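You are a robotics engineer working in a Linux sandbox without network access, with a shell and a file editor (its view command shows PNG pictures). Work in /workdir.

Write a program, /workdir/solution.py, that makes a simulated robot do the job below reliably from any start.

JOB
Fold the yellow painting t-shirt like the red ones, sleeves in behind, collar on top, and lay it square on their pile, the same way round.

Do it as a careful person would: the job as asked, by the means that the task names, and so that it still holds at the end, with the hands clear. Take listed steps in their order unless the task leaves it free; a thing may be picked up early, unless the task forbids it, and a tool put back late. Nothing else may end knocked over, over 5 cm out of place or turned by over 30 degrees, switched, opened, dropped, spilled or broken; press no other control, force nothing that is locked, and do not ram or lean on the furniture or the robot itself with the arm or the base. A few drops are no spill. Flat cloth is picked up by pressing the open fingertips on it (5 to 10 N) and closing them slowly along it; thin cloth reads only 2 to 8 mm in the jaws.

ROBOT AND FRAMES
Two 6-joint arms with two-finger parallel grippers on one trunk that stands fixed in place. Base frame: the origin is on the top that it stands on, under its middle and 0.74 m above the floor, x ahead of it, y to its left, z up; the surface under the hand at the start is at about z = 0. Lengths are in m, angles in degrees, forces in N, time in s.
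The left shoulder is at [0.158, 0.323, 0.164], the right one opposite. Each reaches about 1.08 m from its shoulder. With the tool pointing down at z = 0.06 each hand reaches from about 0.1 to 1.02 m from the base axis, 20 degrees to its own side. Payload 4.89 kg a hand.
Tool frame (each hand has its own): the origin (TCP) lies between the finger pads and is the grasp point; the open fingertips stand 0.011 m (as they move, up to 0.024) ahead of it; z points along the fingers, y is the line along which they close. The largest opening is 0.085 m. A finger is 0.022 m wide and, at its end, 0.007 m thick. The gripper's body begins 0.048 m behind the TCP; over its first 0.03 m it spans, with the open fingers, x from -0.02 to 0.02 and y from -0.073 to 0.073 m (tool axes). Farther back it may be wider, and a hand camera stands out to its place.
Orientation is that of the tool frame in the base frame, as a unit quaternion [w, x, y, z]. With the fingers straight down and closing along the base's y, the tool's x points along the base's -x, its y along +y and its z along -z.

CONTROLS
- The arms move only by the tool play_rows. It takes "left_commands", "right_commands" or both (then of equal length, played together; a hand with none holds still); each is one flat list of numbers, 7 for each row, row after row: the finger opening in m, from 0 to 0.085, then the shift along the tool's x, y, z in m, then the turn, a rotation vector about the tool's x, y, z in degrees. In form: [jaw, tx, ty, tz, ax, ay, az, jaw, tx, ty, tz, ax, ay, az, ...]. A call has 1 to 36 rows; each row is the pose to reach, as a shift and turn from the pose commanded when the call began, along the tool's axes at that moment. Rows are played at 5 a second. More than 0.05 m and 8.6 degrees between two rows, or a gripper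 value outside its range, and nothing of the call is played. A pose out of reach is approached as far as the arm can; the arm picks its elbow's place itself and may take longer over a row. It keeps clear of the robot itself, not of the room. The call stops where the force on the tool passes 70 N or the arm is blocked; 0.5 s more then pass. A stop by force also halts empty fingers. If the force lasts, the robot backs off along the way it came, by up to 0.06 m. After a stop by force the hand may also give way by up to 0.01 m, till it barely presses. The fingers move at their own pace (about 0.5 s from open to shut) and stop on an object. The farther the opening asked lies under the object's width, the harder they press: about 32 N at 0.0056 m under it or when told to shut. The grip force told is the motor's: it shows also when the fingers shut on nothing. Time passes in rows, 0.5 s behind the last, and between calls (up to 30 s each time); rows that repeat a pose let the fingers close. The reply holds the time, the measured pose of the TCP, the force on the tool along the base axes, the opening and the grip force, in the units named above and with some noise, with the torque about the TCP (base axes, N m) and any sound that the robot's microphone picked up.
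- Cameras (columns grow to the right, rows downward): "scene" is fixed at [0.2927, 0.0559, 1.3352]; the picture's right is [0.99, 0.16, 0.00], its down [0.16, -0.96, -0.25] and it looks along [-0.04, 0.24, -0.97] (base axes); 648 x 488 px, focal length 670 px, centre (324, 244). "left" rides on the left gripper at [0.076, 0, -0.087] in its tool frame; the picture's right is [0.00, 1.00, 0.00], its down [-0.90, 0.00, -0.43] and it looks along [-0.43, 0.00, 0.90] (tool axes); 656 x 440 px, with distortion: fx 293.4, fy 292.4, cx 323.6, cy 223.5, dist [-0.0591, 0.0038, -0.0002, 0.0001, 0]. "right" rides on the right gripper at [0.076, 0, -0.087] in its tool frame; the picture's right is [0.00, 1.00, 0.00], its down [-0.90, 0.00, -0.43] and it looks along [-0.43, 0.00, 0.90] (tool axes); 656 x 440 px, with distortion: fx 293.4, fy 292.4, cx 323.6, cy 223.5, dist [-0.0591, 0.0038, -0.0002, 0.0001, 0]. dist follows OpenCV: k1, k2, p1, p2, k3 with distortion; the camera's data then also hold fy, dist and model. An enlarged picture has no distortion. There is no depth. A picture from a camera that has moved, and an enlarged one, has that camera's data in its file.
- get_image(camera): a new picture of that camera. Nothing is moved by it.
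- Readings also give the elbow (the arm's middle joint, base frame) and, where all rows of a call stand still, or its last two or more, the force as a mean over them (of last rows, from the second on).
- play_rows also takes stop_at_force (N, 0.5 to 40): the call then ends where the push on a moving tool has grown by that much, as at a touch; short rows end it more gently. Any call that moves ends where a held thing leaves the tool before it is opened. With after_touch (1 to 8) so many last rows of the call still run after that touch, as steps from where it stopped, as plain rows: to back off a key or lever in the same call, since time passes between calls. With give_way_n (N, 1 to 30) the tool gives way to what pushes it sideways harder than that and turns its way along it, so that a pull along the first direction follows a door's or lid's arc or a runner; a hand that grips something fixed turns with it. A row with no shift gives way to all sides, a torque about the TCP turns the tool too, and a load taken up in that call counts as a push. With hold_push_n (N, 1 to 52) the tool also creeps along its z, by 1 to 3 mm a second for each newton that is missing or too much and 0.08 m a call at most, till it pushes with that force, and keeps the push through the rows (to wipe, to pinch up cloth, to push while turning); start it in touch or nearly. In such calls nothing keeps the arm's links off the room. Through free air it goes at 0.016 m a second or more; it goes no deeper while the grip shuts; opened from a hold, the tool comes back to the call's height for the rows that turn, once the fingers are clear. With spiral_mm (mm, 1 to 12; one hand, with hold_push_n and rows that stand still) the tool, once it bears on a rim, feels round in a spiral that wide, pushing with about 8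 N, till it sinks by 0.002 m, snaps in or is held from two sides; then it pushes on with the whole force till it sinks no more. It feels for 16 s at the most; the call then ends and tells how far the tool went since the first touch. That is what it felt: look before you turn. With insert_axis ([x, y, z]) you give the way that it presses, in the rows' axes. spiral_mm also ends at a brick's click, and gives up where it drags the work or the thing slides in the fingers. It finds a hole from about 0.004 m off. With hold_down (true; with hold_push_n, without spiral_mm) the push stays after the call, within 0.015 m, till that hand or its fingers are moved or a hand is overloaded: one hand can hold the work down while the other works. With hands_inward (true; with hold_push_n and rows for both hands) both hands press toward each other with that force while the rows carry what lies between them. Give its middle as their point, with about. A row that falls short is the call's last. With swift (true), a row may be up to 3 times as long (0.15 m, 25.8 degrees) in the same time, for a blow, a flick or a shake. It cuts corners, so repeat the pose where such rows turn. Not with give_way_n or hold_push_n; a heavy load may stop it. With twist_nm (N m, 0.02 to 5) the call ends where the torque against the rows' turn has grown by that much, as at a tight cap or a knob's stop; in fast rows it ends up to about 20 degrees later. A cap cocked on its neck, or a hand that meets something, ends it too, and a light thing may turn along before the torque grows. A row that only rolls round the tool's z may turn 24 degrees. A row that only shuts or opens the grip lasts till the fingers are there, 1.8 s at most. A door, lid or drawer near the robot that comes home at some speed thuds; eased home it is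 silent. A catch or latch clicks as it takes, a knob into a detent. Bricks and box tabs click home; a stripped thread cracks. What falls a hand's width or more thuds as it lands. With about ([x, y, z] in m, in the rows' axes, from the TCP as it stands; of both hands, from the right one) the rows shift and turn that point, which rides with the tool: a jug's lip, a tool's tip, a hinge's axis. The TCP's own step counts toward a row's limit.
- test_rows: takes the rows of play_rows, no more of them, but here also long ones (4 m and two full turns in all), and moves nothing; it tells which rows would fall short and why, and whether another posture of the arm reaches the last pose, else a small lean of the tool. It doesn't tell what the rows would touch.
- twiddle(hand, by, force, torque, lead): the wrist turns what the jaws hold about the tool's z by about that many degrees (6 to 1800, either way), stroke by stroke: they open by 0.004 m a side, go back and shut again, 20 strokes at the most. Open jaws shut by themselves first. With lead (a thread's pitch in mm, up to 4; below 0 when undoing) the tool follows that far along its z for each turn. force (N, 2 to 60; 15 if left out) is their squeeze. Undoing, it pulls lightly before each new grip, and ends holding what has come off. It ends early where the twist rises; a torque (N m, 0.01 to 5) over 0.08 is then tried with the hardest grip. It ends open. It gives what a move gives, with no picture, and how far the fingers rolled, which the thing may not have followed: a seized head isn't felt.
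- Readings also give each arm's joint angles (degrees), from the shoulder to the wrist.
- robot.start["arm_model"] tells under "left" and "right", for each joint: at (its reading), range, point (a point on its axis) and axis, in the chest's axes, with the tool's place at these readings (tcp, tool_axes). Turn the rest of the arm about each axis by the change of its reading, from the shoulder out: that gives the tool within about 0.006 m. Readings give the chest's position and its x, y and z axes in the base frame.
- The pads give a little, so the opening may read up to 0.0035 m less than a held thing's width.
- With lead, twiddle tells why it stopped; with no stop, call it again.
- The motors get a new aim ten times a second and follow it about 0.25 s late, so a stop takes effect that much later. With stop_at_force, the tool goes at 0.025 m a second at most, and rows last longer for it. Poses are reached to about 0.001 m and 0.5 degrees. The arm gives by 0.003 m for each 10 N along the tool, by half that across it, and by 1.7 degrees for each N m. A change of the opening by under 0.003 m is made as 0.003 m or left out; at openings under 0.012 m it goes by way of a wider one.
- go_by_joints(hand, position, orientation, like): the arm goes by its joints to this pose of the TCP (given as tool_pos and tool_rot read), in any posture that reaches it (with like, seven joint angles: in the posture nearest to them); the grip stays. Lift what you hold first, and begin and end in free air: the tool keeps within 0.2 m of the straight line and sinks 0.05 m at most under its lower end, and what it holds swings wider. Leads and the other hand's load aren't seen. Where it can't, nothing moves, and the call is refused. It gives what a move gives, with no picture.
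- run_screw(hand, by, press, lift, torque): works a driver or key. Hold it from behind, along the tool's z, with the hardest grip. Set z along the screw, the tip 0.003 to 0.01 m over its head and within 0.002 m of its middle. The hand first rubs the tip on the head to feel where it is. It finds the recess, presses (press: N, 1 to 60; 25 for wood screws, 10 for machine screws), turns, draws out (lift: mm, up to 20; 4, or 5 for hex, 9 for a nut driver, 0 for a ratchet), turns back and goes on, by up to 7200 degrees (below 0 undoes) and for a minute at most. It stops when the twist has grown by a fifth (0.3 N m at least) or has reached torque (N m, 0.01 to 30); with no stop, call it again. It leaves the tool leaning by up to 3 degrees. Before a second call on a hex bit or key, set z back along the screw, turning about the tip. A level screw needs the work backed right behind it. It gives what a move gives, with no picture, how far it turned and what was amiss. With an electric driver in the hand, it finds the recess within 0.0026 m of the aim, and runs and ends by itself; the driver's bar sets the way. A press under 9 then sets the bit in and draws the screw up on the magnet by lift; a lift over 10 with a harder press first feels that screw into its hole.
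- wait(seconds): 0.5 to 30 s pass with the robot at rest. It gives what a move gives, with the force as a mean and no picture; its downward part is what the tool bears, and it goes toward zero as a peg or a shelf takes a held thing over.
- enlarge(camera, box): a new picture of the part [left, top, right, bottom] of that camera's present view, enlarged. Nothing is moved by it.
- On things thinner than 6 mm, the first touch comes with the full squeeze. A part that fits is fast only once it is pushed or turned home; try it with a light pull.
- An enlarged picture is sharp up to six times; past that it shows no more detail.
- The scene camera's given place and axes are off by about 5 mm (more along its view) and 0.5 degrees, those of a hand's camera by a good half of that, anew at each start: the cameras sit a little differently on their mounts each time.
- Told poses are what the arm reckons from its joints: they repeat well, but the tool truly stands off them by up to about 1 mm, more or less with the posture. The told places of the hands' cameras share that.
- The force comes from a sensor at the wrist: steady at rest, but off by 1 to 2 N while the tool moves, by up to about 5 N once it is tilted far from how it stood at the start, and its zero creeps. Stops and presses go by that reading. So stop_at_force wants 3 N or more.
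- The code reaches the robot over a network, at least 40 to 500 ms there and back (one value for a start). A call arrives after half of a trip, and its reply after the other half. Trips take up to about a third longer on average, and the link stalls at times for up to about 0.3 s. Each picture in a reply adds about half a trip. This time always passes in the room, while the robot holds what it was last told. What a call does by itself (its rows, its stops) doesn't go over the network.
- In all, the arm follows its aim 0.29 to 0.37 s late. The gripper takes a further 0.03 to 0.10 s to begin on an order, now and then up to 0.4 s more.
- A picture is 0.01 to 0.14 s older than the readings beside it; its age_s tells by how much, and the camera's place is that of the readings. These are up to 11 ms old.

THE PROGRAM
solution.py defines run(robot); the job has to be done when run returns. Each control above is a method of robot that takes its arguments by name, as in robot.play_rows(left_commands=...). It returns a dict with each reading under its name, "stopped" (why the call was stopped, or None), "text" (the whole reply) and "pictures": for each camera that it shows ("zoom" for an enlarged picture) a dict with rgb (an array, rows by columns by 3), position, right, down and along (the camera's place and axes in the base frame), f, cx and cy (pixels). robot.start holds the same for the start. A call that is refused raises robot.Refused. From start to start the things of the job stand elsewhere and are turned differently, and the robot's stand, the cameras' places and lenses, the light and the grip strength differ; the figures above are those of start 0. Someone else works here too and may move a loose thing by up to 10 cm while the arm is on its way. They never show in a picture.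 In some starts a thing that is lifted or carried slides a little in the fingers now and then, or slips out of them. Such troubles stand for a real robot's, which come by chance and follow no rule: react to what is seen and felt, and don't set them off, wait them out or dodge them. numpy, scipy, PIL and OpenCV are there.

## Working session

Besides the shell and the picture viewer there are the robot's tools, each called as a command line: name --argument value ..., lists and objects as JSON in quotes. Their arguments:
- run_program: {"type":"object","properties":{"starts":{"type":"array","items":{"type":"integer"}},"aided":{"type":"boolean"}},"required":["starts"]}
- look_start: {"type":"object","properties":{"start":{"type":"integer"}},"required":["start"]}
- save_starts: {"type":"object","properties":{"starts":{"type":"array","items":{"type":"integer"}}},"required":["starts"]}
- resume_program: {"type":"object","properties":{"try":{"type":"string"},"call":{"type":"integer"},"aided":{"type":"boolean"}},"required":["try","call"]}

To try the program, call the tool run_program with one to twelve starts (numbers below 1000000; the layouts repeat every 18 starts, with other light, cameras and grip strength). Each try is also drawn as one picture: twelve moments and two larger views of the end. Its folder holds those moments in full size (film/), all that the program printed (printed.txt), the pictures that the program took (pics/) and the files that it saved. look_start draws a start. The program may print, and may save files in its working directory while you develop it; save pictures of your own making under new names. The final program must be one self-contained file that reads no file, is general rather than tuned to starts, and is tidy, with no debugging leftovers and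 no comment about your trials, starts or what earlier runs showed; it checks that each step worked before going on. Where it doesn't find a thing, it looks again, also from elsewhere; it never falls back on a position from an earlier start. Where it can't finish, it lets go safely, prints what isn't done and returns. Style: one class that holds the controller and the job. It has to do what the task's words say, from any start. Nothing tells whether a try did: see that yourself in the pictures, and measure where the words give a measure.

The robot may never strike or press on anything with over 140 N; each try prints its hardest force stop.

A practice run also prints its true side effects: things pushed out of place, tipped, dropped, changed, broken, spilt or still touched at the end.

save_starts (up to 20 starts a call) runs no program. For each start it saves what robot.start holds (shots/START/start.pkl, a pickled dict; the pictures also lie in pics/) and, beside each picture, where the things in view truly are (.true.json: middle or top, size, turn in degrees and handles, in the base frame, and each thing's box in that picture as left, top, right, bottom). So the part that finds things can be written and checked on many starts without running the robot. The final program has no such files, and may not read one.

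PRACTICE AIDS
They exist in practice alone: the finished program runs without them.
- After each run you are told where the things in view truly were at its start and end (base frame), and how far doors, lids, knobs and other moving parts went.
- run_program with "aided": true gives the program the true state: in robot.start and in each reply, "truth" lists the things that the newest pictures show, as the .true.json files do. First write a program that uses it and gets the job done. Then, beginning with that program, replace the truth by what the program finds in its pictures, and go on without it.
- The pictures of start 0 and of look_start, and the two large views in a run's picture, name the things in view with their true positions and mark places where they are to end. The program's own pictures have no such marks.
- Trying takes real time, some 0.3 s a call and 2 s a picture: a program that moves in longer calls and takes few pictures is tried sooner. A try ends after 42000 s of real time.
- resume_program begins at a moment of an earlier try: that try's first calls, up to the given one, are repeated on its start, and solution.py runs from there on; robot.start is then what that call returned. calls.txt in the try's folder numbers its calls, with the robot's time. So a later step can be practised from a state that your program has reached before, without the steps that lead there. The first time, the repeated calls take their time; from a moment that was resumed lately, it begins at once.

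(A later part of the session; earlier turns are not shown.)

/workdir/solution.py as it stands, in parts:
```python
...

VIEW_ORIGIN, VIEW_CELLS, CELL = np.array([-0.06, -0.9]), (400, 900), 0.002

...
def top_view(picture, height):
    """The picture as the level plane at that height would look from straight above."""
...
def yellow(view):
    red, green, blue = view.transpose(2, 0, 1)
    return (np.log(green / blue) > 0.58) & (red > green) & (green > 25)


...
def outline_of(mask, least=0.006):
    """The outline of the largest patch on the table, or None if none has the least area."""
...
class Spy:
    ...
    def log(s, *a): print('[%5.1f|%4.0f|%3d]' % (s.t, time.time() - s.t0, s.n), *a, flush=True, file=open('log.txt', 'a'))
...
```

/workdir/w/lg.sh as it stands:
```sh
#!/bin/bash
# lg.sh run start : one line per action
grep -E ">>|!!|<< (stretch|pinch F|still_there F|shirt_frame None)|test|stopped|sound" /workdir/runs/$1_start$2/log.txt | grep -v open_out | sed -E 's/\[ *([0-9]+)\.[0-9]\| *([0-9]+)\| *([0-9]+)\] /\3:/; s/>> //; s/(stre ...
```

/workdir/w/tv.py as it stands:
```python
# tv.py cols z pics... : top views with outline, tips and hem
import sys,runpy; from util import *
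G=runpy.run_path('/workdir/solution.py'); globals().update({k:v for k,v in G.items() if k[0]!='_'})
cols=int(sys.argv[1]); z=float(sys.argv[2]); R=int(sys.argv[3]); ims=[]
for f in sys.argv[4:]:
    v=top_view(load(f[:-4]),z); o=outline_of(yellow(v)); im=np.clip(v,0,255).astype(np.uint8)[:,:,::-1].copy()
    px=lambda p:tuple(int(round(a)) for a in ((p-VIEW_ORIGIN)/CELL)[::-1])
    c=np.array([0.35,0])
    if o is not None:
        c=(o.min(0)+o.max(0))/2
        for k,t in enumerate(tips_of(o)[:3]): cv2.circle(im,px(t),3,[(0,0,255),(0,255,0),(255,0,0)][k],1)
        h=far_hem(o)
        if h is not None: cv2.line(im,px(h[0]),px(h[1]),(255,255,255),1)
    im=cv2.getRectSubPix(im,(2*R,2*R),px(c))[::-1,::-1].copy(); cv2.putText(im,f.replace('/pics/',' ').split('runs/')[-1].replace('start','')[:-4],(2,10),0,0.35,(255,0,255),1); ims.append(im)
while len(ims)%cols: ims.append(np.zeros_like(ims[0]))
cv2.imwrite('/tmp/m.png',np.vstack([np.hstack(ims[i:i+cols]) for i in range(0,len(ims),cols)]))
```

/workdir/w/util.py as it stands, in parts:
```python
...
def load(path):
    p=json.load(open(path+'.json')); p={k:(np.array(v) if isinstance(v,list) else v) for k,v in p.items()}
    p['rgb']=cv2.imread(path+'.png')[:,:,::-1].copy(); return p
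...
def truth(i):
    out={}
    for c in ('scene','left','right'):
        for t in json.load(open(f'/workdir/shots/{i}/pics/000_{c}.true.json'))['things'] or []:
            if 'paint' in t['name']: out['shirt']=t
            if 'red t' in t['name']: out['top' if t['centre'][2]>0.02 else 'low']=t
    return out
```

```bash
cd /workdir/w && R=../runs; sed -n 58,82p $R/022_start0/log.txt | cut -c1-200; python3 - <<'E'
import cv2,numpy as np
R='/workdir/runs/'
ims=[cv2.resize(cv2.imread(R+f+'.png')[200:440,180:480],None,fx=1.7,fy=1.7,interpolation=cv2.INTER_CUBIC) for f in ('022_start0/pics/082_left','022_start1/pics/087_left','022_start5/pics/093_left','022_start14/pics/082_left','011_start0/pics/073_left','022_start0/pics/121_left')]
cv2.imwrite('/tmp/m.png',np.vstack([np.hstack(ims[:3]),np.hstack(ims[3:])]))
E
```

```text
[ 85.0|1230| 45] rows 13 l[0.214 0.197 0.034] F[0.1, 0.9, 0.1] w0.0039 r[ 0.215 -0.198  0.035] F[0.5, 0.8, -0.1] w0.0068  
[ 87.4|1277| 46] rows 6 l[0.2   0.197 0.083] F[-1.4, -0.6, -1.4] w0.04 r[ 0.201 -0.198  0.084] F[-0.1, 0.5, 0.0] w0.04  
[ 87.4|1277| 46] >> open_out spread twice
[ 91.2|1286| 48] rows 15 l[0.396 0.    0.483] F[-0.9, 0.6, -0.8] w0.0848 r[ 0.42  -0.42   0.225] F[-0.5, 0.6, 0.0] w0.04  
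[ 91.2|1286| 49] get_image left
[ 91.2|1286| 49]     own [[0.479, -0.17, 0.002], [0.466, 0.116, 0.002], [0.222, 0.228, 0.017], [0.217, -0.19, 0.03]] neck [0.298, -0.009, 0.006] open 0.67 top 0.039
[ 91.2|1286| 49] >> lay_by_hem spread twice
[ 95.1|1289| 51] rows 14 l[0.472 0.108 0.104] F[-0.3, 0.1, -0.6] w0.0395 r[ 0.471 -0.154  0.104] F[-0.2, 0.0, -0.1] w0.04  
[ 95.1|1290| 52] get_image left
[ 95.1|1290| 52] << still_there True
[ 96.2|1291| 53] rows 1 l[0.472 0.108 0.064] F[0.4, 0.5, -0.3] w0.0395 r[ 0.471 -0.154  0.064] F[0.2, 0.0, 0.1] w0.04  
[ 98.7|1316| 54] rows 4 l[0.473 0.108 0.025] F[-0.7, 1.0, 7.4] w0.04 r[ 0.471 -0.154  0.025] F[-0.7, -0.1, 3.9] w0.04  
[100.6|1359| 55] rows 6 l[0.464 0.107 0.027] F[0.8, 0.9, 4.8] w0.0047 r[ 0.462 -0.154  0.027] F[1.0, -0.1, 2.7] w0.0031  
[100.6|1359| 55] << pinch True
[104.4|1431| 56] rows 15 l[0.609 0.132 0.499] F[-1.0, 1.0, -0.5] w0.0047 r[ 0.61 -0.13  0.5 ] F[0.0, 0.5, -0.7] w0.0031  
[105.3|1447| 57] rows 1 l[0.609 0.137 0.5  ] F[-0.5, -0.8, -1.1] w0.0047 r[ 0.61  -0.136  0.5  ] F[-0.1, 1.2, -0.3] w0.0031  
[105.3|1447| 57] << stretch 0.274
[109.5|1523| 58] rows 17 l[0.134 0.137 0.035] F[1.1, -0.1, 1.6] w0.0047 r[ 0.134 -0.137  0.035] F[0.0, 0.5, 0.1] w0.0031  
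[111.8|1558| 59] rows 6 l[0.121 0.137 0.084] F[-0.6, -0.9, -1.1] w0.04 r[ 0.122 -0.137  0.084] F[0.0, 0.6, -0.4] w0.0403  
[111.8|1558| 59] >> open_out by the hem
[116.1|1567| 61] rows 17 l[0.381 0.001 0.483] F[-0.5, -0.3, -0.8] w0.0853 r[ 0.42  -0.421  0.224] F[-0.3, 0.4, -0.4] w0.0403  
[116.1|1568| 62] get_image left
[116.1|1568| 62]     own [[0.112, -0.14, 0.019], [0.126, 0.138, 0.011], [0.413, 0.24, 0.004], [0.448, -0.168, 0.013]] neck [0.504, 0.044, 0.002] open 0.91 top 0.031
[116.1|1568| 62] << shirt_frame [0.092 0.    3.759]
[116.1|1568| 62] >> fold_side by the hem
```

View /tmp/m.png

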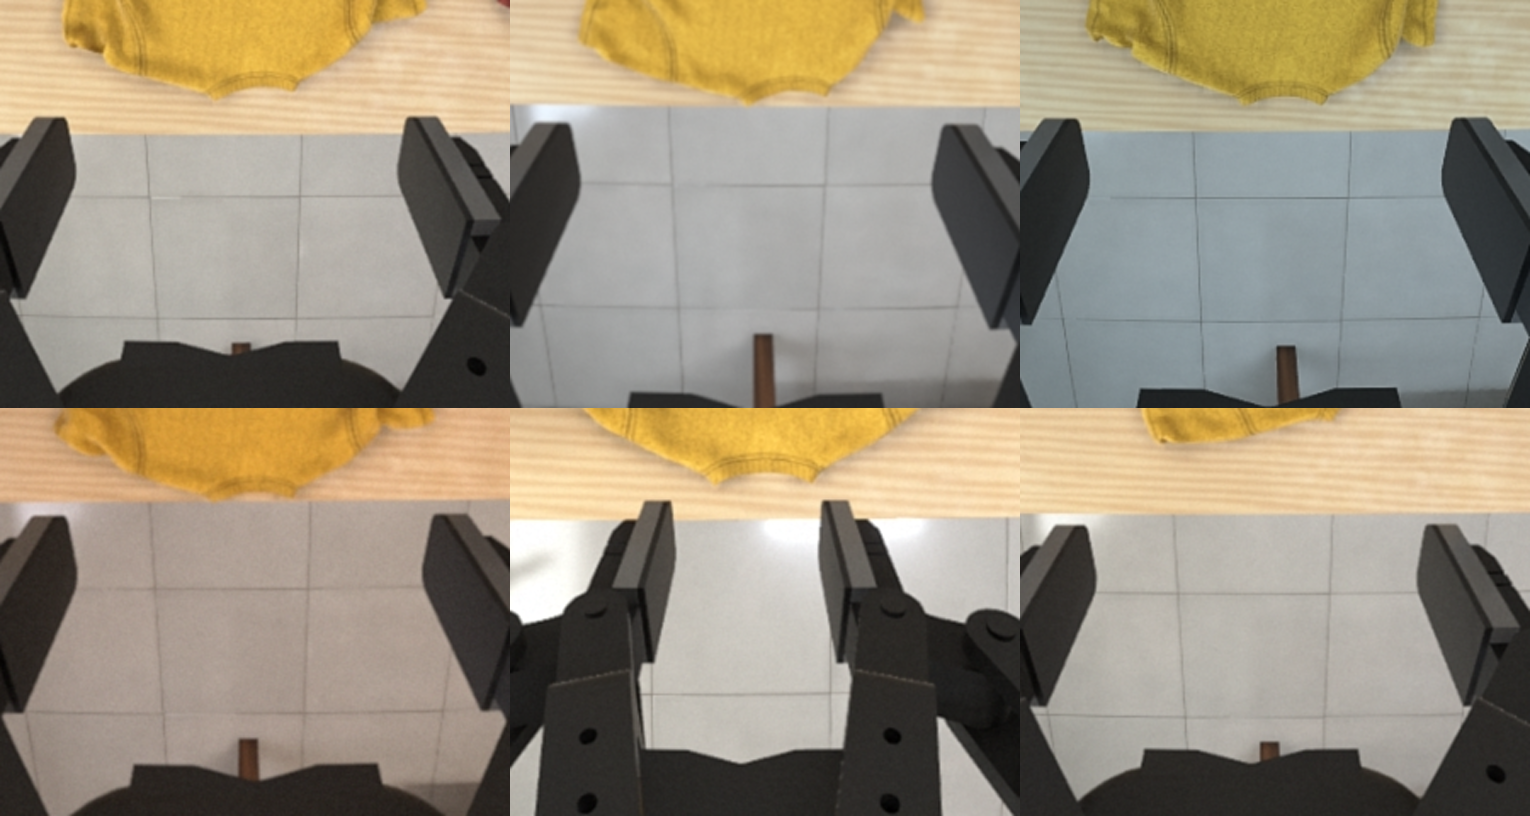

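```bash
cd /workdir/w && R=../runs; python3 - <<'E'
import sys,runpy; from util import *
G=runpy.run_path('/workdir/solution.py'); globals().update({k:v for k,v in G.items() if k[0]!='_'})
R='/workdir/runs/'; ims=[]
for f in ('022_start0/pics/082_left','022_start1/pics/087_left','022_start5/pics/093_left','022_start14/pics/082_left','011_start0/pics/073_left','022_start3/pics/082_left'):
    p=load(R+f); v=top_view(p,0); o=outline_of(yellow(top_view(p,0.006)))
    col=v[:,440:460].mean(1); r=np.log(col[:,0]/col[:,2]); x=VIEW_ORIGIN[0]+CELL*np.arange(400)
    print(f,'shirt x',o[:,0].min().round(3),o[:,0].max().round(3),'floor from',x[(x>0.45)&(r<r[x>0.66][:5].mean()+0.1)][0].round(3),p['position'])
    ims.append(cv2.resize(p['rgb'][0:130,200:460,::-1],None,fx=2.3,fy=2.3,interpolation=cv2.INTER_CUBIC))
cv2.imwrite('/tmp/m.png',np.vstack([np.hstack(ims[:3]),np.hstack(ims[3:])]))
for i in range(18):
    out=[]
    for c in ('left','right','scene'):
        p=load(f'/workdir/shots/{i}/pics/000_{c}'); v=top_view(p,0); x=VIEW_ORIGIN[0]+CELL*np.arange(400)
        r=np.log(v[...,0]/v[...,2]); ok=v.min(2)>30
        d=np.where(ok[4:]&ok[:-4],r[:-4]-r[4:],0); s=np.clip(d,0,0.3).sum(1); s[x[2:-2]<0.45]=0; out.append((x[2:-2][s.argmax()].round(3).item(),int(s.max())))
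    print(i,out)
E
```

```text
022_start0/pics/082_left shirt x 0.082 0.518 floor from 0.572 [0.299 0.032 0.582]
022_start1/pics/087_left shirt x 0.066 0.512 floor from 0.522 [0.287 0.035 0.582]
022_start5/pics/093_left shirt x 0.088 0.53 floor from 0.574 [ 0.307 -0.006  0.583]
022_start14/pics/082_left shirt x 0.098 0.508 floor from 0.518 [0.303 0.019 0.582]
011_start0/pics/073_left shirt x 0.104 0.532 floor from 0.572 [0.5   0.002 0.499]
022_start3/pics/082_left shirt x 0.22 0.656 floor from 0.66 [ 0.437 -0.005  0.582]
0 [(0.572, 77), (0.572, 140), (0.572, 105)]
1 [(0.518, 110), (0.52, 115), (0.52, 117)]
2 [(0.572, 112), (0.568, 130), (0.576, 163)]
3 [(0.726, 167), (0.728, 99), (0.456, 6)]
4 [(0.574, 98), (0.57, 123), (0.578, 130)]
5 [(0.57, 107), (0.566, 123), (0.558, 96)]
6 [(0.57, 112), (0.57, 125), (0.566, 94)]
7 [(0.73, 165), (0.72, 113), (0.452, 6)]
8 [(0.566, 71), (0.572, 101), (0.566, 108)]
9 [(0.566, 93), (0.568, 103), (0.45, 8)]
10 [(0.518, 109), (0.518, 135), (0.522, 150)]
11 [(0.734, 117), (0.732, 101), (0.734, 36)]
12 [(0.518, 104), (0.518, 121), (0.508, 112)]
13 [(0.566, 69), (0.564, 126), (0.578, 43)]
14 [(0.514, 111), (0.522, 126), (0.524, 110)]
15 [(0.57, 101), (0.568, 124), (0.572, 144)]
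16 [(0.57, 103), (0.57, 122), (0.572, 173)]
17 [(0.52, 117), (0.518, 134), (0.522, 155)]
```

View /tmp/m.png

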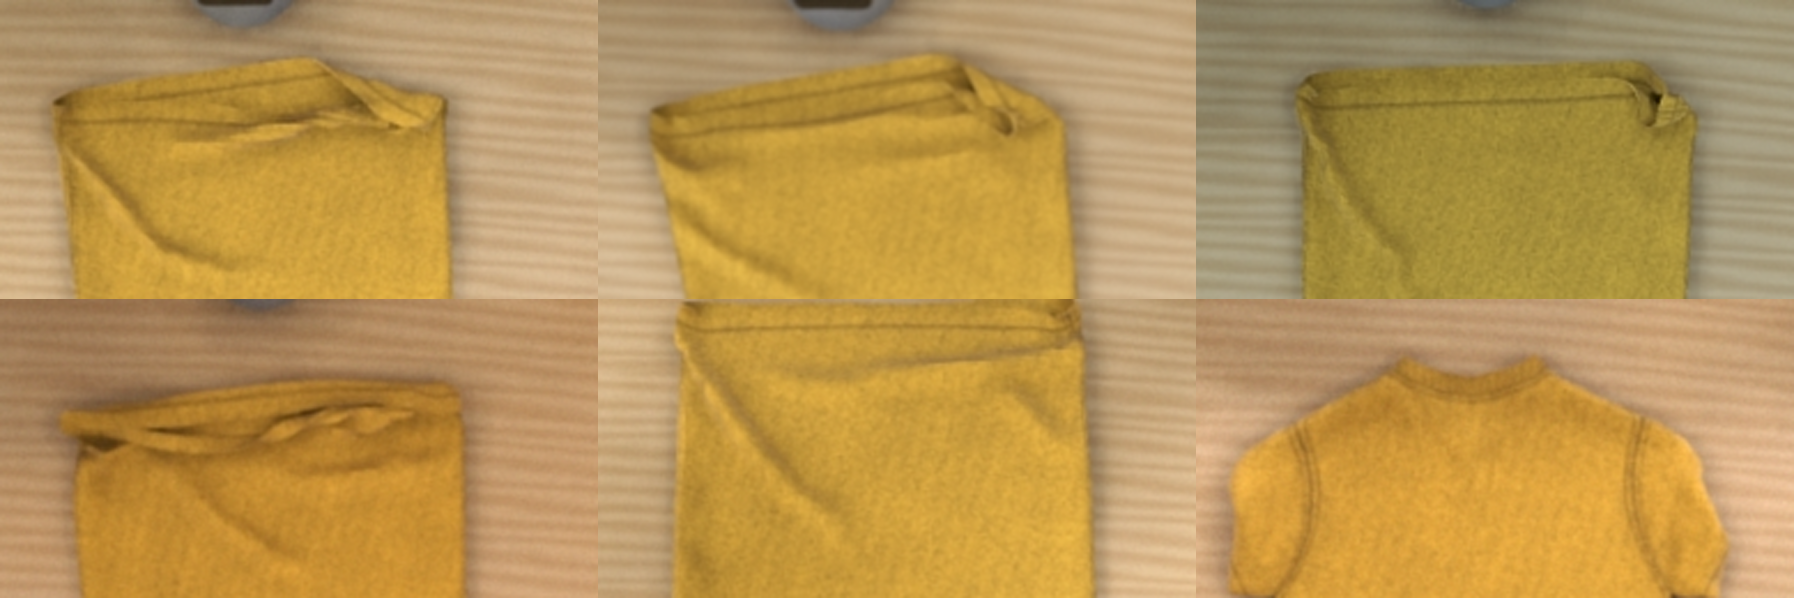

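```bash
cd /workdir/w && ls ../runs; tail -32 ../runs/011_start0/solution.py | cut -c1-220; cat ../runs/011_start0/log.txt ../runs/011_start0/printed.txt 2>/dev/null | tail -22 | cut -c1-200
```

```text
002_start1
003_start0
004_start0
005_start0
006_start0
007_start0
008_start0
009_start0
010_start0
011_start0
012_start0
013_start0
014_start0
015_start0
016_start0
017_start0
018_start0
019_start0
020_start0
021_start1
021_start10
021_start11
021_start14
021_start15
021_start3
021_start4
021_start7
022_start0
022_start1
022_start11
022_start14
022_start3
022_start5
    s.let({h:(-1,0) for h in HANDS})
    p,t=s.survey('flat',0.5); m,c=ymask(rect(p))
    own=np.array(t['own_corners'])[:,:2]; hem=own[:2].mean(0); ax=np.array(t['neck'][:2])-hem; ax/=np.linalg.norm(ax); e=np.array([-ax[1],ax[0]])
    def sleeves(c,lim):
        n=0
        for h,sg in(('left',1),('right',-1)):
            w=(c-hem)@e*sg; w[(c-hem)@ax<0.27]=0
            if w.max()<lim: continue
            k=c[w>w.max()-0.012].mean(0); g=k-0.01*e*sg; dist=(k-hem)@e*sg-0.095; s.log(h,g,dist); n+=1
            if h=='right': s.fast({'left':s.up('left',0.05)},{'left':([0.42,0.35,0.2],down(-30)),'right':([*g,0.15],down(yaw_out(-ax)))})
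            s.pinch5({h:(g,down(yaw_out(-ax)),-e*sg)})
            s.path(*s.arc2({h:(k-(2*dist-0.04)*e*sg,dist*0.6,down(yaw_out(-ax)))}),step=0.04); s.let({h:-e*sg})
        return n
    sleeves(c,0.1)
    p,t=s.survey('sleeves',0.5); m,c=ymask(rect(p))
    G={};T={}
    for h,sg in(('left',1),('right',-1)):
        k=c[np.argmax((c-hem)@(e*sg-ax))]; g=k+0.018*ax-0.012*e*sg; dist=(k-hem)@e*sg-0.095; s.log(h,g,dist)
        R=rot([*ax,0],-12*sg)@down(yaw_out(-ax))
        G[h]=(g,down(yaw_out(-ax)),-e*sg); T[h]=(g-(2*dist-0.04)*e*sg,dist*0.55,rot([*ax,0],-20*sg)@down(yaw_out(-ax)))
    s.fast({'left':([0.35,0.2,0.2],down(0))})
    s.pinch5(G); s.path(*s.arc2(T)); s.state('hemfold'); s.let({'left':(0,0),'right':(0,0)},jaw=0.03)
    s.fast({'left':([0.25,0.15,0.15],),'right':([0.25,-0.15,0.15],)})
    p,t=s.survey('sides',0.5); m,c=ymask(rect(p))
    if sleeves(c,0.115): p,t=s.survey('fixed',0.5); m,c=ymask(rect(p))
    G={};T={}; top=((c-hem)@ax).max()
    for h,sg in(('left',1),('right',-1)):
        k=c[np.argmax((c-hem)@(e*sg-ax))]; g=k+0.015*ax-0.02*e*sg; s0=(k-hem)@ax; dist=top-0.229-s0; s.log(h,g,dist)
        G[h]=(g,down(yaw_out(e*sg)),ax); T[h]=(g+(2*dist-0.055)*ax,dist*0.7,down(yaw_out(e*sg)))
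    s.fast({'left':([0.35,0.15,0.2],down(-60))})
    s.pinch5(G); s.path(*s.arc2(T,0.055)); s.state('fold'); s.let({h:ax for h in HANDS})
    p,t=s.survey('packet',0.5)
[110.1| 168] own [[0.107, -0.145, 0.019], [0.117, 0.145, 0.018], [0.452, 0.207, 0.016], [0.419, -0.199, 0.003]] neck [0.522, 0.013, 0.002] open 0.92 top 0.029
[110.1| 168] left [0.41597545 0.19546844] 0.10073684944207628
[114.2| 188] press l: p[0.4154, 0.1951, 0.0257] F[-1.5, -0.8, 9.1] w0.0377 g1.8 r: p[0.4202, -0.4203, 0.2001] F[0.2, 0.2, -0.2] w0.0403 g0.2
[116.2| 219] shut l: p[0.4158, 0.1872, 0.0281] F[-0.2, 2.2, 6.0] w0.0031 g31.4 r: p[0.4202, -0.4204, 0.2001] F[0.1, 0.3, 0.0] w0.0403 g0.1
[120.3| 267] right [ 0.41263045 -0.20411029] 0.1285351590402442
[125.2| 280] press l: p[0.4196, 0.3498, 0.2001] F[0.5, -0.4, 0.2] w0.0403 g0.1 r: p[0.4142, -0.2038, 0.0251] F[-2.3, 1.3, 10.4] w0.0411 g1.9
[127.2| 305] shut l: p[0.4196, 0.3497, 0.2001] F[0.7, -0.3, 0.1] w0.0403 g0.0 r: p[0.4145, -0.1968, 0.0274] F[0.3, -2.7, 9.2] w0.0029 g31.8
[135.0| 349] own [[0.105, -0.076, 0.013], [0.123, 0.151, 0.016], [0.438, 0.007, 0.013], [0.401, -0.003, 0.019]] neck [0.52, 0.01, 0.002] open 0.63 top 0.034
[135.0| 350] left [0.14037126 0.14257647] 0.058605732161140955
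[135.0| 350] right [ 0.12161066 -0.08943558] 0.00669523445221637
[141.4| 363] press l: p[0.1392, 0.1421, 0.025] F[-1.5, 0.4, 6.4] w0.0403 g0.7 r: p[0.1233, -0.0868, 0.025] F[-1.1, 2.1, 11.5] w0.0408 g2.6
[143.3| 390] shut l: p[0.1394, 0.1338, 0.0271] F[0.3, 1.1, 0.2] w0.0039 g8.8 r: p[0.1238, -0.079, 0.0276] F[0.6, -1.7, 9.5] w0.0044 g19.4
[145.3| 420] OFF right [ 0.002  0.01  -0.002] right hand out of reach, approached as far as the arm can: row 5 (row 5: the arm would meet the robot's body; short by 0.006 m and 3.0 degrees)
[145.3| 420] OFF left [-0.001  0.006  0.011] right hand out of reach, approached as far as the arm can: row 5 (row 5: the arm would meet the robot's body; short by 0.006 m and 3.0 degrees)
[145.3| 420] hemfold l: p[0.1421, 0.0714, 0.0513] F[1.0, 0.0, 0.2] w0.0039 g9.5 r: p[0.1246, -0.1065, 0.0379] F[-0.3, 0.9, 0.1] w0.0039 g31.9
[153.1| 445] own [[0.098, -0.091, 0.015], [0.118, 0.07, 0.022], [0.432, 0.004, 0.013], [0.394, -0.007, 0.019]] neck [0.515, 0.011, 0.002] open 0.59 top 0.039
[153.1| 445] left [0.12362629 0.04448542] 0.18568428305035772
[153.1| 445] right [ 0.12035864 -0.10153468] 0.1935778770947598
[160.0| 465] press l: p[0.1233, 0.0439, 0.0254] F[0.1, 2.6, 8.7] w0.0395 g1.5 r: p[0.1203, -0.1003, 0.0266] F[0.7, -1.2, 11.9] w0.038 g1.7
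[162.2| 493] shut l: p[0.1315, 0.0441, 0.0278] F[-2.4, -0.8, 6.6] w0.0031 g10.3 r: p[0.1288, -0.0999, 0.0289] F[-2.2, 1.0, 9.4] w0.0052 g32.0
[166.7| 553] fold l: p[0.4389, 0.0538, 0.0557] F[-0.4, 0.9, -0.4] w0.0029 g8.6 r: p[0.4517, -0.0902, 0.0562] F[-1.1, 0.8, 0.3] w0.0047 g31.7
[172.0| 579] own [[0.463, -0.068, 0.04], [0.47, 0.087, 0.042], [0.428, 0.001, 0.01], [0.392, -0.01, 0.015]] neck [0.51, 0.009, 0.002] open 0.32 top 0.061
```

```bash
cd /workdir/w && R=../runs; python3 tv.py 6 0.006 130 $R/022_start0/pics/{023,044,062}_left.png $R/022_start1/pics/{024,043,066}_left.png $R/022_start5/pics/{022,043,072}_left.png $R/022_start14/pics/{022,044,062}_left.png $R/022_start3/pics/{023,042,063}_left.png $R/022_start11/pics/{023,044,066}_left.png $R/009_start0/pics/060_left.png
```

```text
(no output)
```

View /tmp/m.png

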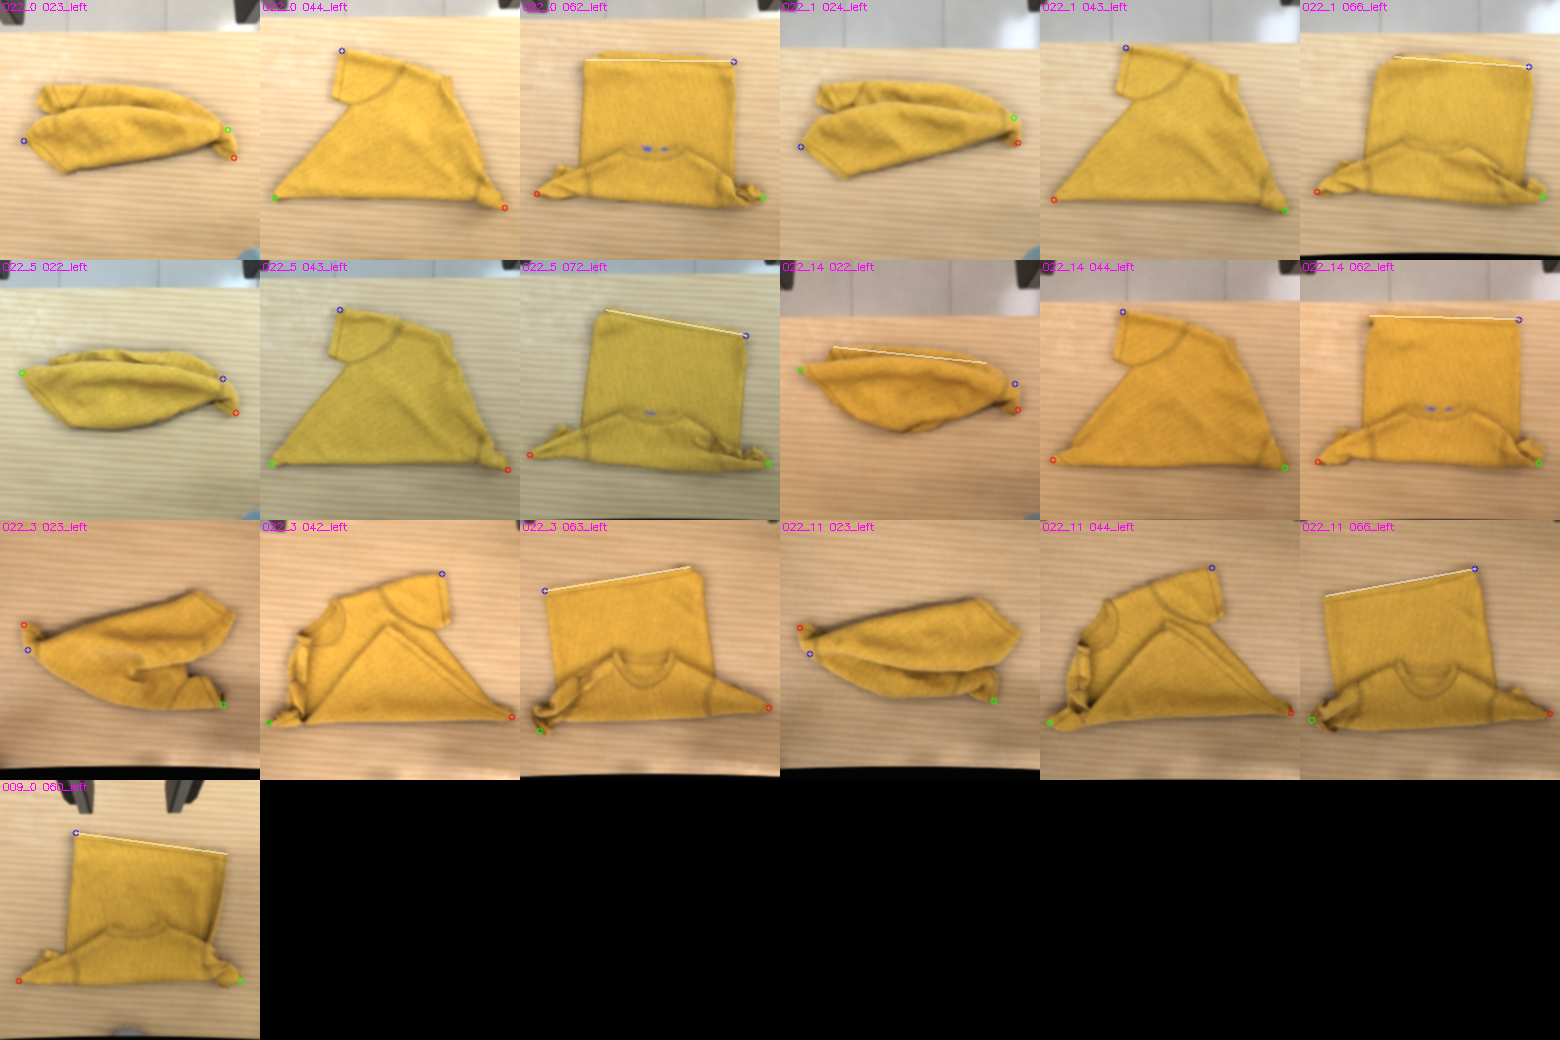

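```bash
cd /workdir/w && grep "own " ../runs/022_start3/log.txt | tail -7 | cut -c20-200; echo; grep "own " ../runs/022_start11/log.txt | tail -7 | cut -c20-200; python3 - <<'E'
import sys,runpy; from util import *
G=runpy.run_path('/workdir/solution.py'); globals().update({k:v for k,v in G.items() if k[0]!='_'})
print(truth(0)['top']); print(truth(0)['shirt'])
g=G['top_view'].__globals__; g['VIEW_ORIGIN']=np.array([-0.5,-1.3]); g['VIEW_CELLS']=(350,650); g['CELL']=0.004
ims=[]
for i in (0,1,10,12,14,17,3,2,5):
    v=top_view(load(f'/workdir/shots/{i}/pics/000_scene'),0); im=np.clip(v,0,255).astype(np.uint8)[:,:,::-1].copy()
    for x in (-0.28,-0.23,0.52,0.57): cv2.line(im,(0,int((x+0.5)/0.004)),(650,int((x+0.5)/0.004)),(255,0,0),1)
    im=im[::-1,::-1].copy(); cv2.putText(im,str(i),(2,30),0,1,(255,0,255),2); ims.append(im)
cv2.imwrite('/tmp/m.png',np.vstack([np.hstack(ims[i:i+3]) for i in (0,3,6)]))
E
```

```text
  own [[0.647, 0.151, 0.002], [0.652, -0.159, 0.002], [0.351, -0.163, 0.001], [0.355, 0.158, 0.001]] neck [0.237, -0.011, 0.002] open 0.92 top 0.031
  own [[0.652, 0.14, 0.002], [0.653, -0.049, 0.021], [0.331, -0.097, 0.021], [0.362, 0.155, 0.001]] neck [0.241, -0.014, 0.002] open 0.74 top 0.037
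  own [[0.655, 0.015, 0.021], [0.656, -0.037, 0.02], [0.327, -0.096, 0.019], [0.37, 0.016, 0.02]] neck [0.244, -0.009, 0.002] open 0.53 top 0.031
  own [[0.261, 0.007, 0.004], [0.268, -0.054, 0.007], [0.332, -0.099, 0.013], [0.372, 0.014, 0.014]] neck [0.253, -0.012, 0.002] open 0.28 top 0.036
  own [[0.441, -0.361, 0.045], [0.401, -0.427, 0.055], [0.37, -0.477, 0.05], [0.371, -0.358, 0.049]] neck [0.457, -0.42, 0.043] open 0.3 top 0.073
  own [[0.406, -0.546, 0.045], [0.39, -0.62, 0.054], [0.378, -0.679, 0.05], [0.339, -0.565, 0.049]] neck [0.44, -0.596, 0.043] open 0.31 top 0.073
  own [[0.323, -0.541, 0.045], [0.31, -0.617, 0.054], [0.301, -0.675, 0.05], [0.257, -0.563, 0.049]] neck [0.36, -0.59, 0.043] open 0.3 top 0.073

  own [[0.644, 0.155, 0.006], [0.651, -0.156, 0.01], [0.333, -0.147, 0.001], [0.336, 0.183, 0.002]] neck [0.234, -0.008, 0.002] open 0.93 top 0.03
  own [[0.651, 0.142, 0.008], [0.639, -0.021, 0.02], [0.315, -0.1, 0.022], [0.339, 0.182, 0.002]] neck [0.238, -0.015, 0.002] open 0.74 top 0.034
  own [[0.651, 0.034, 0.015], [0.639, -0.011, 0.018], [0.316, -0.099, 0.021], [0.338, 0.01, 0.018]] neck [0.24, -0.012, 0.002] open 0.57 top 0.031
  own [[0.266, 0.039, 0.006], [0.275, -0.012, 0.004], [0.327, -0.096, 0.021], [0.343, 0.009, 0.015]] neck [0.249, -0.014, 0.002] open 0.31 top 0.038
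  own [[0.521, -0.285, 0.051], [0.567, -0.354, 0.05], [0.597, -0.391, 0.045], [0.52, -0.325, 0.047]] neck [0.602, -0.292, 0.041] open 0.34 top 0.076
 put_down by the hem
  own [[0.283, -0.609, 0.051], [0.309, -0.689, 0.05], [0.328, -0.732, 0.044], [0.271, -0.648, 0.047]] neck [0.36, -0.638, 0.041] open 0.34 top 0.076
{'name': 'folded red t-shirt', 'centre': [0.31, 0.433, 0.031], 'size': [0.189, 0.229, 0.021], 'yaw': 85.0, 'tilt': 0, 'foot_top_z': [0.021, 0.042], 'box': [503, -7, 671, 181]}
{'name': 'painting t-shirt', 'centre': [0.231, 0.147, 0.026], 'corners': [[0.347, 0.159, 0.005], [0.257, 0.244, 0.031], [0.104, 0.191, 0.007], [0.244, 0.033, 0.008]], 'top_z': 0.073, 'own_corners': [[0.212, 0.146, 0.001], [0.266, 0.107, 0.001], [0.301, 0.082, 0.005], [0.141, 0.188, 0.001]], 'lies_open': 0.24, 'neck': [0.277, 0.042, 0.001], 'box': [290, -22, 470, 121]}
```

View /tmp/m.png

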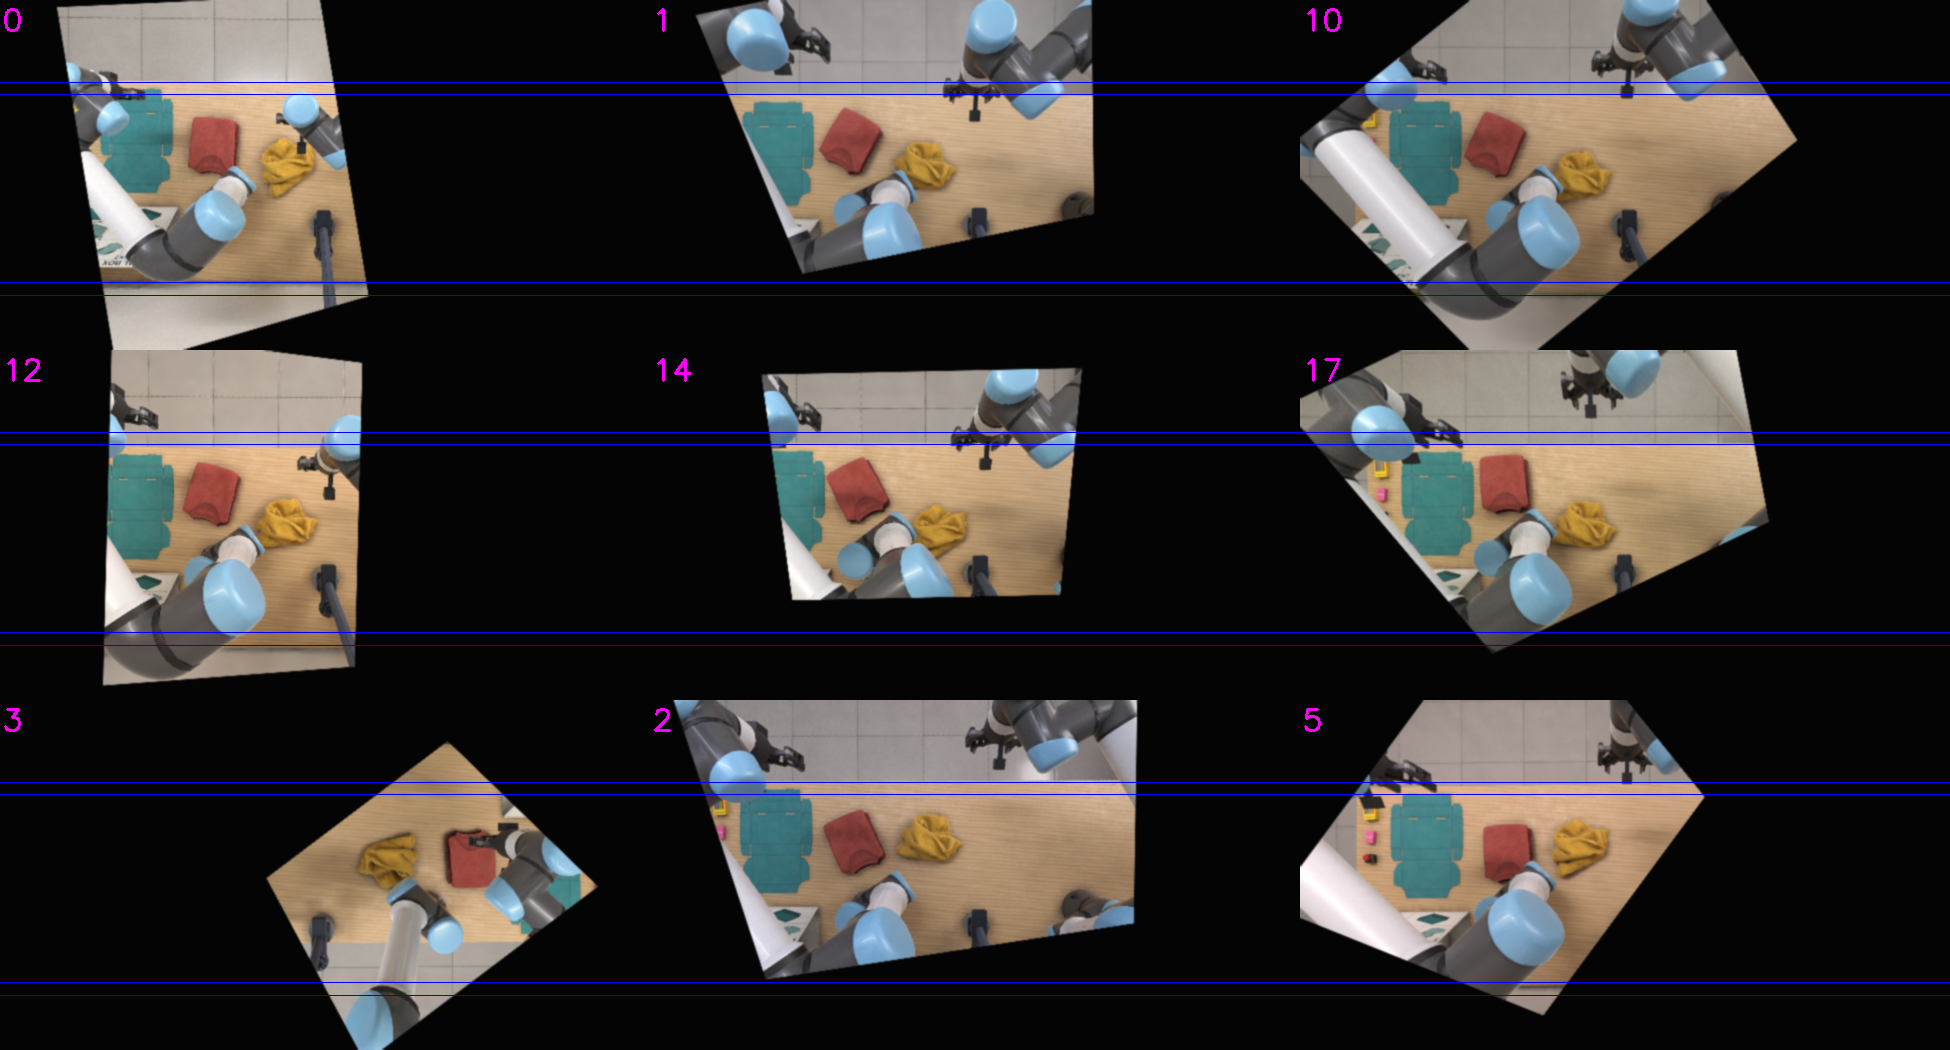

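```bash
cd /workdir/w && R=../runs; for s in 0 1 5 14; do ./lg.sh 022 $s 60 | sed -E 's/[0-9]+:test[^;]*;//g'; done; python3 tv.py 9 0.006 120 $R/022_start0/pics/{086,101,121,146,161,173,186,204,218}_left.png  $R/022_start1/pics/{092,106,126,157,170,182,196,214,243}_left.png $R/022_start5/pics/{102,115,133,148,162,180,200,214,227}_left.png $R/022_start14/pics/{086,102,122,141,155,163,177,196,209}_left.png; python3 -c "
import cv2; im=cv2.imread('/tmp/m.png'); cv2.imwrite('/tmp/m.png',cv2.resize(im,None,fx=0.85,fy=0.85,interpolation=cv2.INTER_AREA))"
```

```text
7:trail;12:rows 4 l[0.145 0.185 0.03 ] F[-1.2, -0.9, 1.6] w0.0387 st;19:spread;30:stretch 0.435;35:spread;44:stretch 0.395;49:lay_by_hem;57:stretch 0.274;62:fold_side;65:!! fold_side the arms find no way to fold a side in;65:put_down;69:trail;81:spread;93:stretch 0.46;98:spread;116:stretch 0.375;121:lay_by_hem;129:stretch 0.259;134:fold_side;141:!! fold_side the arms find no way to fold a side in;141:put_down;145:trail;157:spread;168:stretch 0.435;173:spread;193:stretch 0.415;198:lay_by_hem;206:stretch 0.274;211:shirt_frame None;211:trail;220:return_pile;
[379.5|4296|222] r
7:trail;19:spread;29:stretch 0.415;34:spread;47:stretch 0.395;52:lay_by_hem;61:stretch 0.259;66:fold_side;69:!! fold_side the arms find no way to fold a side in;69:put_down;73:trail;85:spread;97:stretch 0.46;102:spread;119:rows 6 l[0.214 0.22  0.026] F[0.2, 0.0, -0.4] w0.0259 r[;125:stretch 0.445;130:lay_by_hem;137:stretch 0.274;142:fold_side;149:!! fold_side the arms find no way to fold a side in;149:put_down;153:trail;165:spread;177:stretch 0.46;182:spread;203:stretch 0.46;208:lay_by_hem;217:stretch 0.274;222:return_pile;
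[391.3|4507|224] r
7:trail;18:spread;29:stretch 0.435;34:spread;53:stretch 0.435;58:lay_by_hem;67:stretch 0.259;72:fold_side;79:!! fold_side the arms find no way to fold a side in;79:put_down;83:trail;94:spread;104:stretch 0.415;109:spread;117:stretch 0.353;122:trail;134:spread;145:stretch 0.435;150:spread;162:stretch 0.46;167:lay_by_hem;175:stretch 0.274;180:trail;192:spread;205:stretch 0.46;210:lay_by_hem;218:stretch 0.231;220:return_pile;
[455.8|4780|220] >
7:trail;18:spread;30:stretch 0.435;35:spread;44:stretch 0.395;49:lay_by_hem;57:stretch 0.274;62:fold_side;65:!! fold_side the arms find no way to fold a side in;65:put_down;69:trail;81:spread;93:stretch 0.46;98:spread;110:stretch 0.445;115:lay_by_hem;122:stretch 0.274;127:fold_side;130:!! fold_side the arms find no way to fold a side in;130:put_down;134:trail;146:spread;158:stretch 0.46;163:lay_by_hem;170:stretch 0.274;175:trail;187:spread;199:stretch 0.445;201:return_pile;
[387.3|4456|203] r
```

View /tmp/m.png

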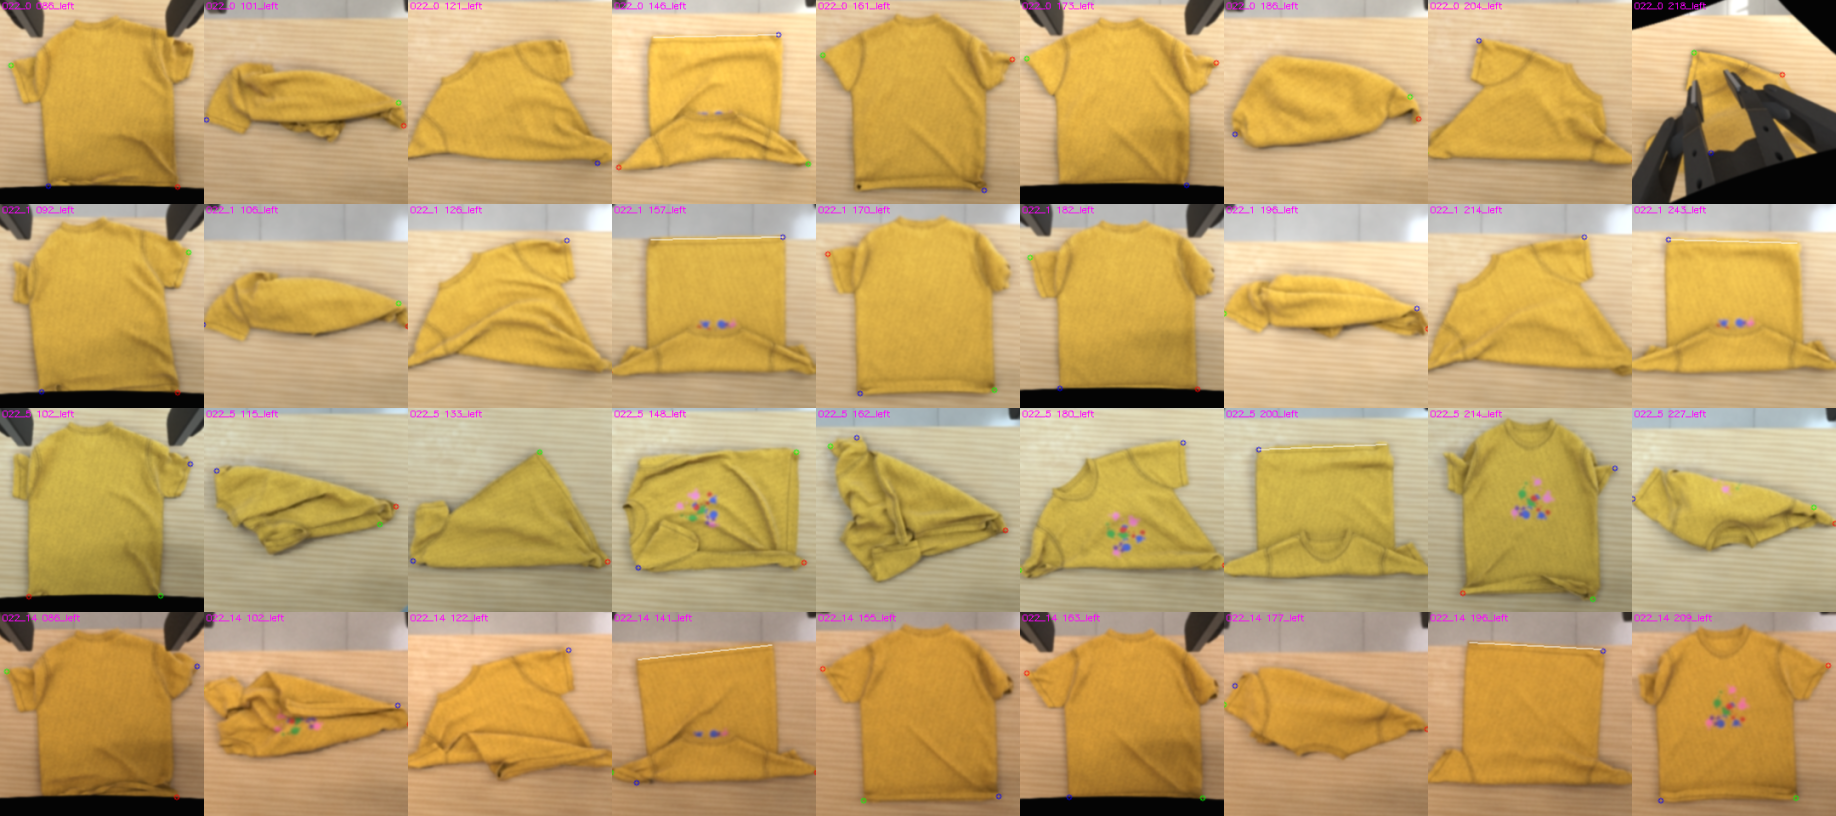

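```bash
cd /workdir/w && R=../runs; tail -32 $R/022_start5/log.txt | cut -c1-210; python3 tv.py 6 0.006 130 $R/022_start5/pics/{227,247}_left.png $R/022_start0/pics/{231,246}_left.png $R/022_start14/pics/222_left.png $R/022_start1/pics/258_left.png
```

```text
[410.6|4489|198] rows 1 r[ 0.354 -0.296  0.022] F[-2.3, -0.7, 8.9] w0.0407  
[413.9|4520|199] rows 6 l[0.402 0.131 0.027] F[0.3, -0.4, 2.7] w0.0034 r[ 0.354 -0.297  0.024] F[-2.1, -0.5, 6.7] w0.0034  
[413.9|4520|199] << pinch True
[417.4|4556|200] rows 13 l[0.51  0.185 0.424] F[0.1, -0.4, -0.9] w0.0034 r[ 0.51  -0.185  0.424] F[-0.9, -0.6, -1.1] w0.0034  
[418.6|4567|201] rows 1 l[0.509 0.194 0.424] F[0.2, -0.7, -0.9] w0.0034 r[ 0.51  -0.195  0.424] F[-0.6, -0.4, -0.4] w0.0034  
[419.7|4577|202] rows 1 l[0.51  0.205 0.424] F[0.1, -0.8, -0.8] w0.0034 r[ 0.51  -0.204  0.424] F[-0.2, -0.4, -0.7] w0.0034  
[420.8|4586|203] rows 1 l[0.51  0.215 0.424] F[0.2, -1.0, -0.7] w0.0034 r[ 0.51  -0.215  0.423] F[-0.5, -0.1, -0.4] w0.0034  
[421.9|4597|204] rows 1 l[0.509 0.225 0.424] F[0.1, -0.8, -0.6] w0.0034 r[ 0.51  -0.225  0.424] F[-0.4, 0.1, -0.5] w0.0034  
[423.0|4607|205] rows 1 l[0.51  0.23  0.424] F[0.2, -1.1, -0.6] w0.0034 r[ 0.51  -0.23   0.424] F[-0.3, 0.1, -0.8] w0.0034  
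[423.0|4607|205] << stretch 0.46
[426.6|4643|206] rows 13 l[0.216 0.23  0.035] F[0.9, -0.7, -0.1] w0.0034 r[ 0.216 -0.23   0.034] F[-0.1, 0.0, -0.2] w0.0034  
[428.9|4655|207] rows 6 l[0.202 0.23  0.084] F[0.7, -0.4, -1.1] w0.0395 r[ 0.202 -0.229  0.084] F[-0.4, -1.3, -0.3] w0.0403  
[428.9|4655|207] >> open_out spread
[433.1|4657|209] rows 15 l[ 0.397 -0.     0.483] F[0.4, 0.2, -0.8] w0.0851 r[ 0.42  -0.42   0.224] F[-1.0, -0.5, -0.3] w0.0403  
[433.1|4658|210] get_image left
[433.1|4658|210]     own [[0.486, -0.154, 0.002], [0.491, 0.126, 0.003], [0.206, 0.249, 0.001], [0.204, -0.243, 0.001]] neck [0.281, 0.002, 0.002] open 0.74 top 0.027
[433.1|4658|210] >> lay_by_hem spread
[437.6|4661|212] rows 14 l[0.495 0.116 0.104] F[0.2, -0.1, -0.2] w0.0403 r[ 0.493 -0.109  0.103] F[-0.4, -1.0, 0.1] w0.0403  
[437.6|4661|213] get_image left
[437.6|4661|213] << still_there True
[439.1|4662|214] rows 1 l[0.495 0.116 0.064] F[0.2, -0.5, -0.3] w0.0403 r[ 0.493 -0.11   0.064] F[-0.4, -0.9, 0.0] w0.0403  
[441.7|4669|215] rows 4 l[0.495 0.116 0.025] F[0.3, -0.2, 4.3] w0.0403 r[ 0.493 -0.11   0.024] F[-0.7, -1.1, 5.0] w0.0407  
[443.8|4688|216] rows 6 l[0.486 0.116 0.027] F[1.5, -0.5, 3.2] w0.0046 r[ 0.484 -0.109  0.026] F[0.2, -1.2, 2.9] w0.0042  
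[443.8|4688|216] << pinch True
[447.7|4717|217] rows 15 l[0.609 0.113 0.5  ] F[0.0, -0.5, -0.5] w0.0046 r[ 0.61  -0.112  0.499] F[-0.5, -0.6, -0.5] w0.0042  
[448.8|4724|218] rows 1 l[0.61  0.122 0.5  ] F[0.0, -3.0, -0.4] w0.0046 r[ 0.61  -0.122  0.5  ] F[-0.8, 1.4, -0.5] w0.0042  
[448.8|4724|218] << stretch 0.23100775182152955
[453.1|4757|219] rows 17 l[0.135 0.116 0.035] F[0.7, -0.6, -0.3] w0.0046 r[ 0.134 -0.116  0.035] F[-0.1, -0.5, 0.1] w0.0042  
[455.8|4772|220] rows 6 l[0.114 0.116 0.085] F[0.1, -0.4, -0.9] w0.0403 r[ 0.114 -0.116  0.084] F[-0.3, -0.8, -0.5] w0.0399  
[455.8|4772|220] >> open_out by the hem
[455.8|4780|220] !! open_out the arms find no way to look at the table
[455.8|4780|220] >> return_pile by the hem
```

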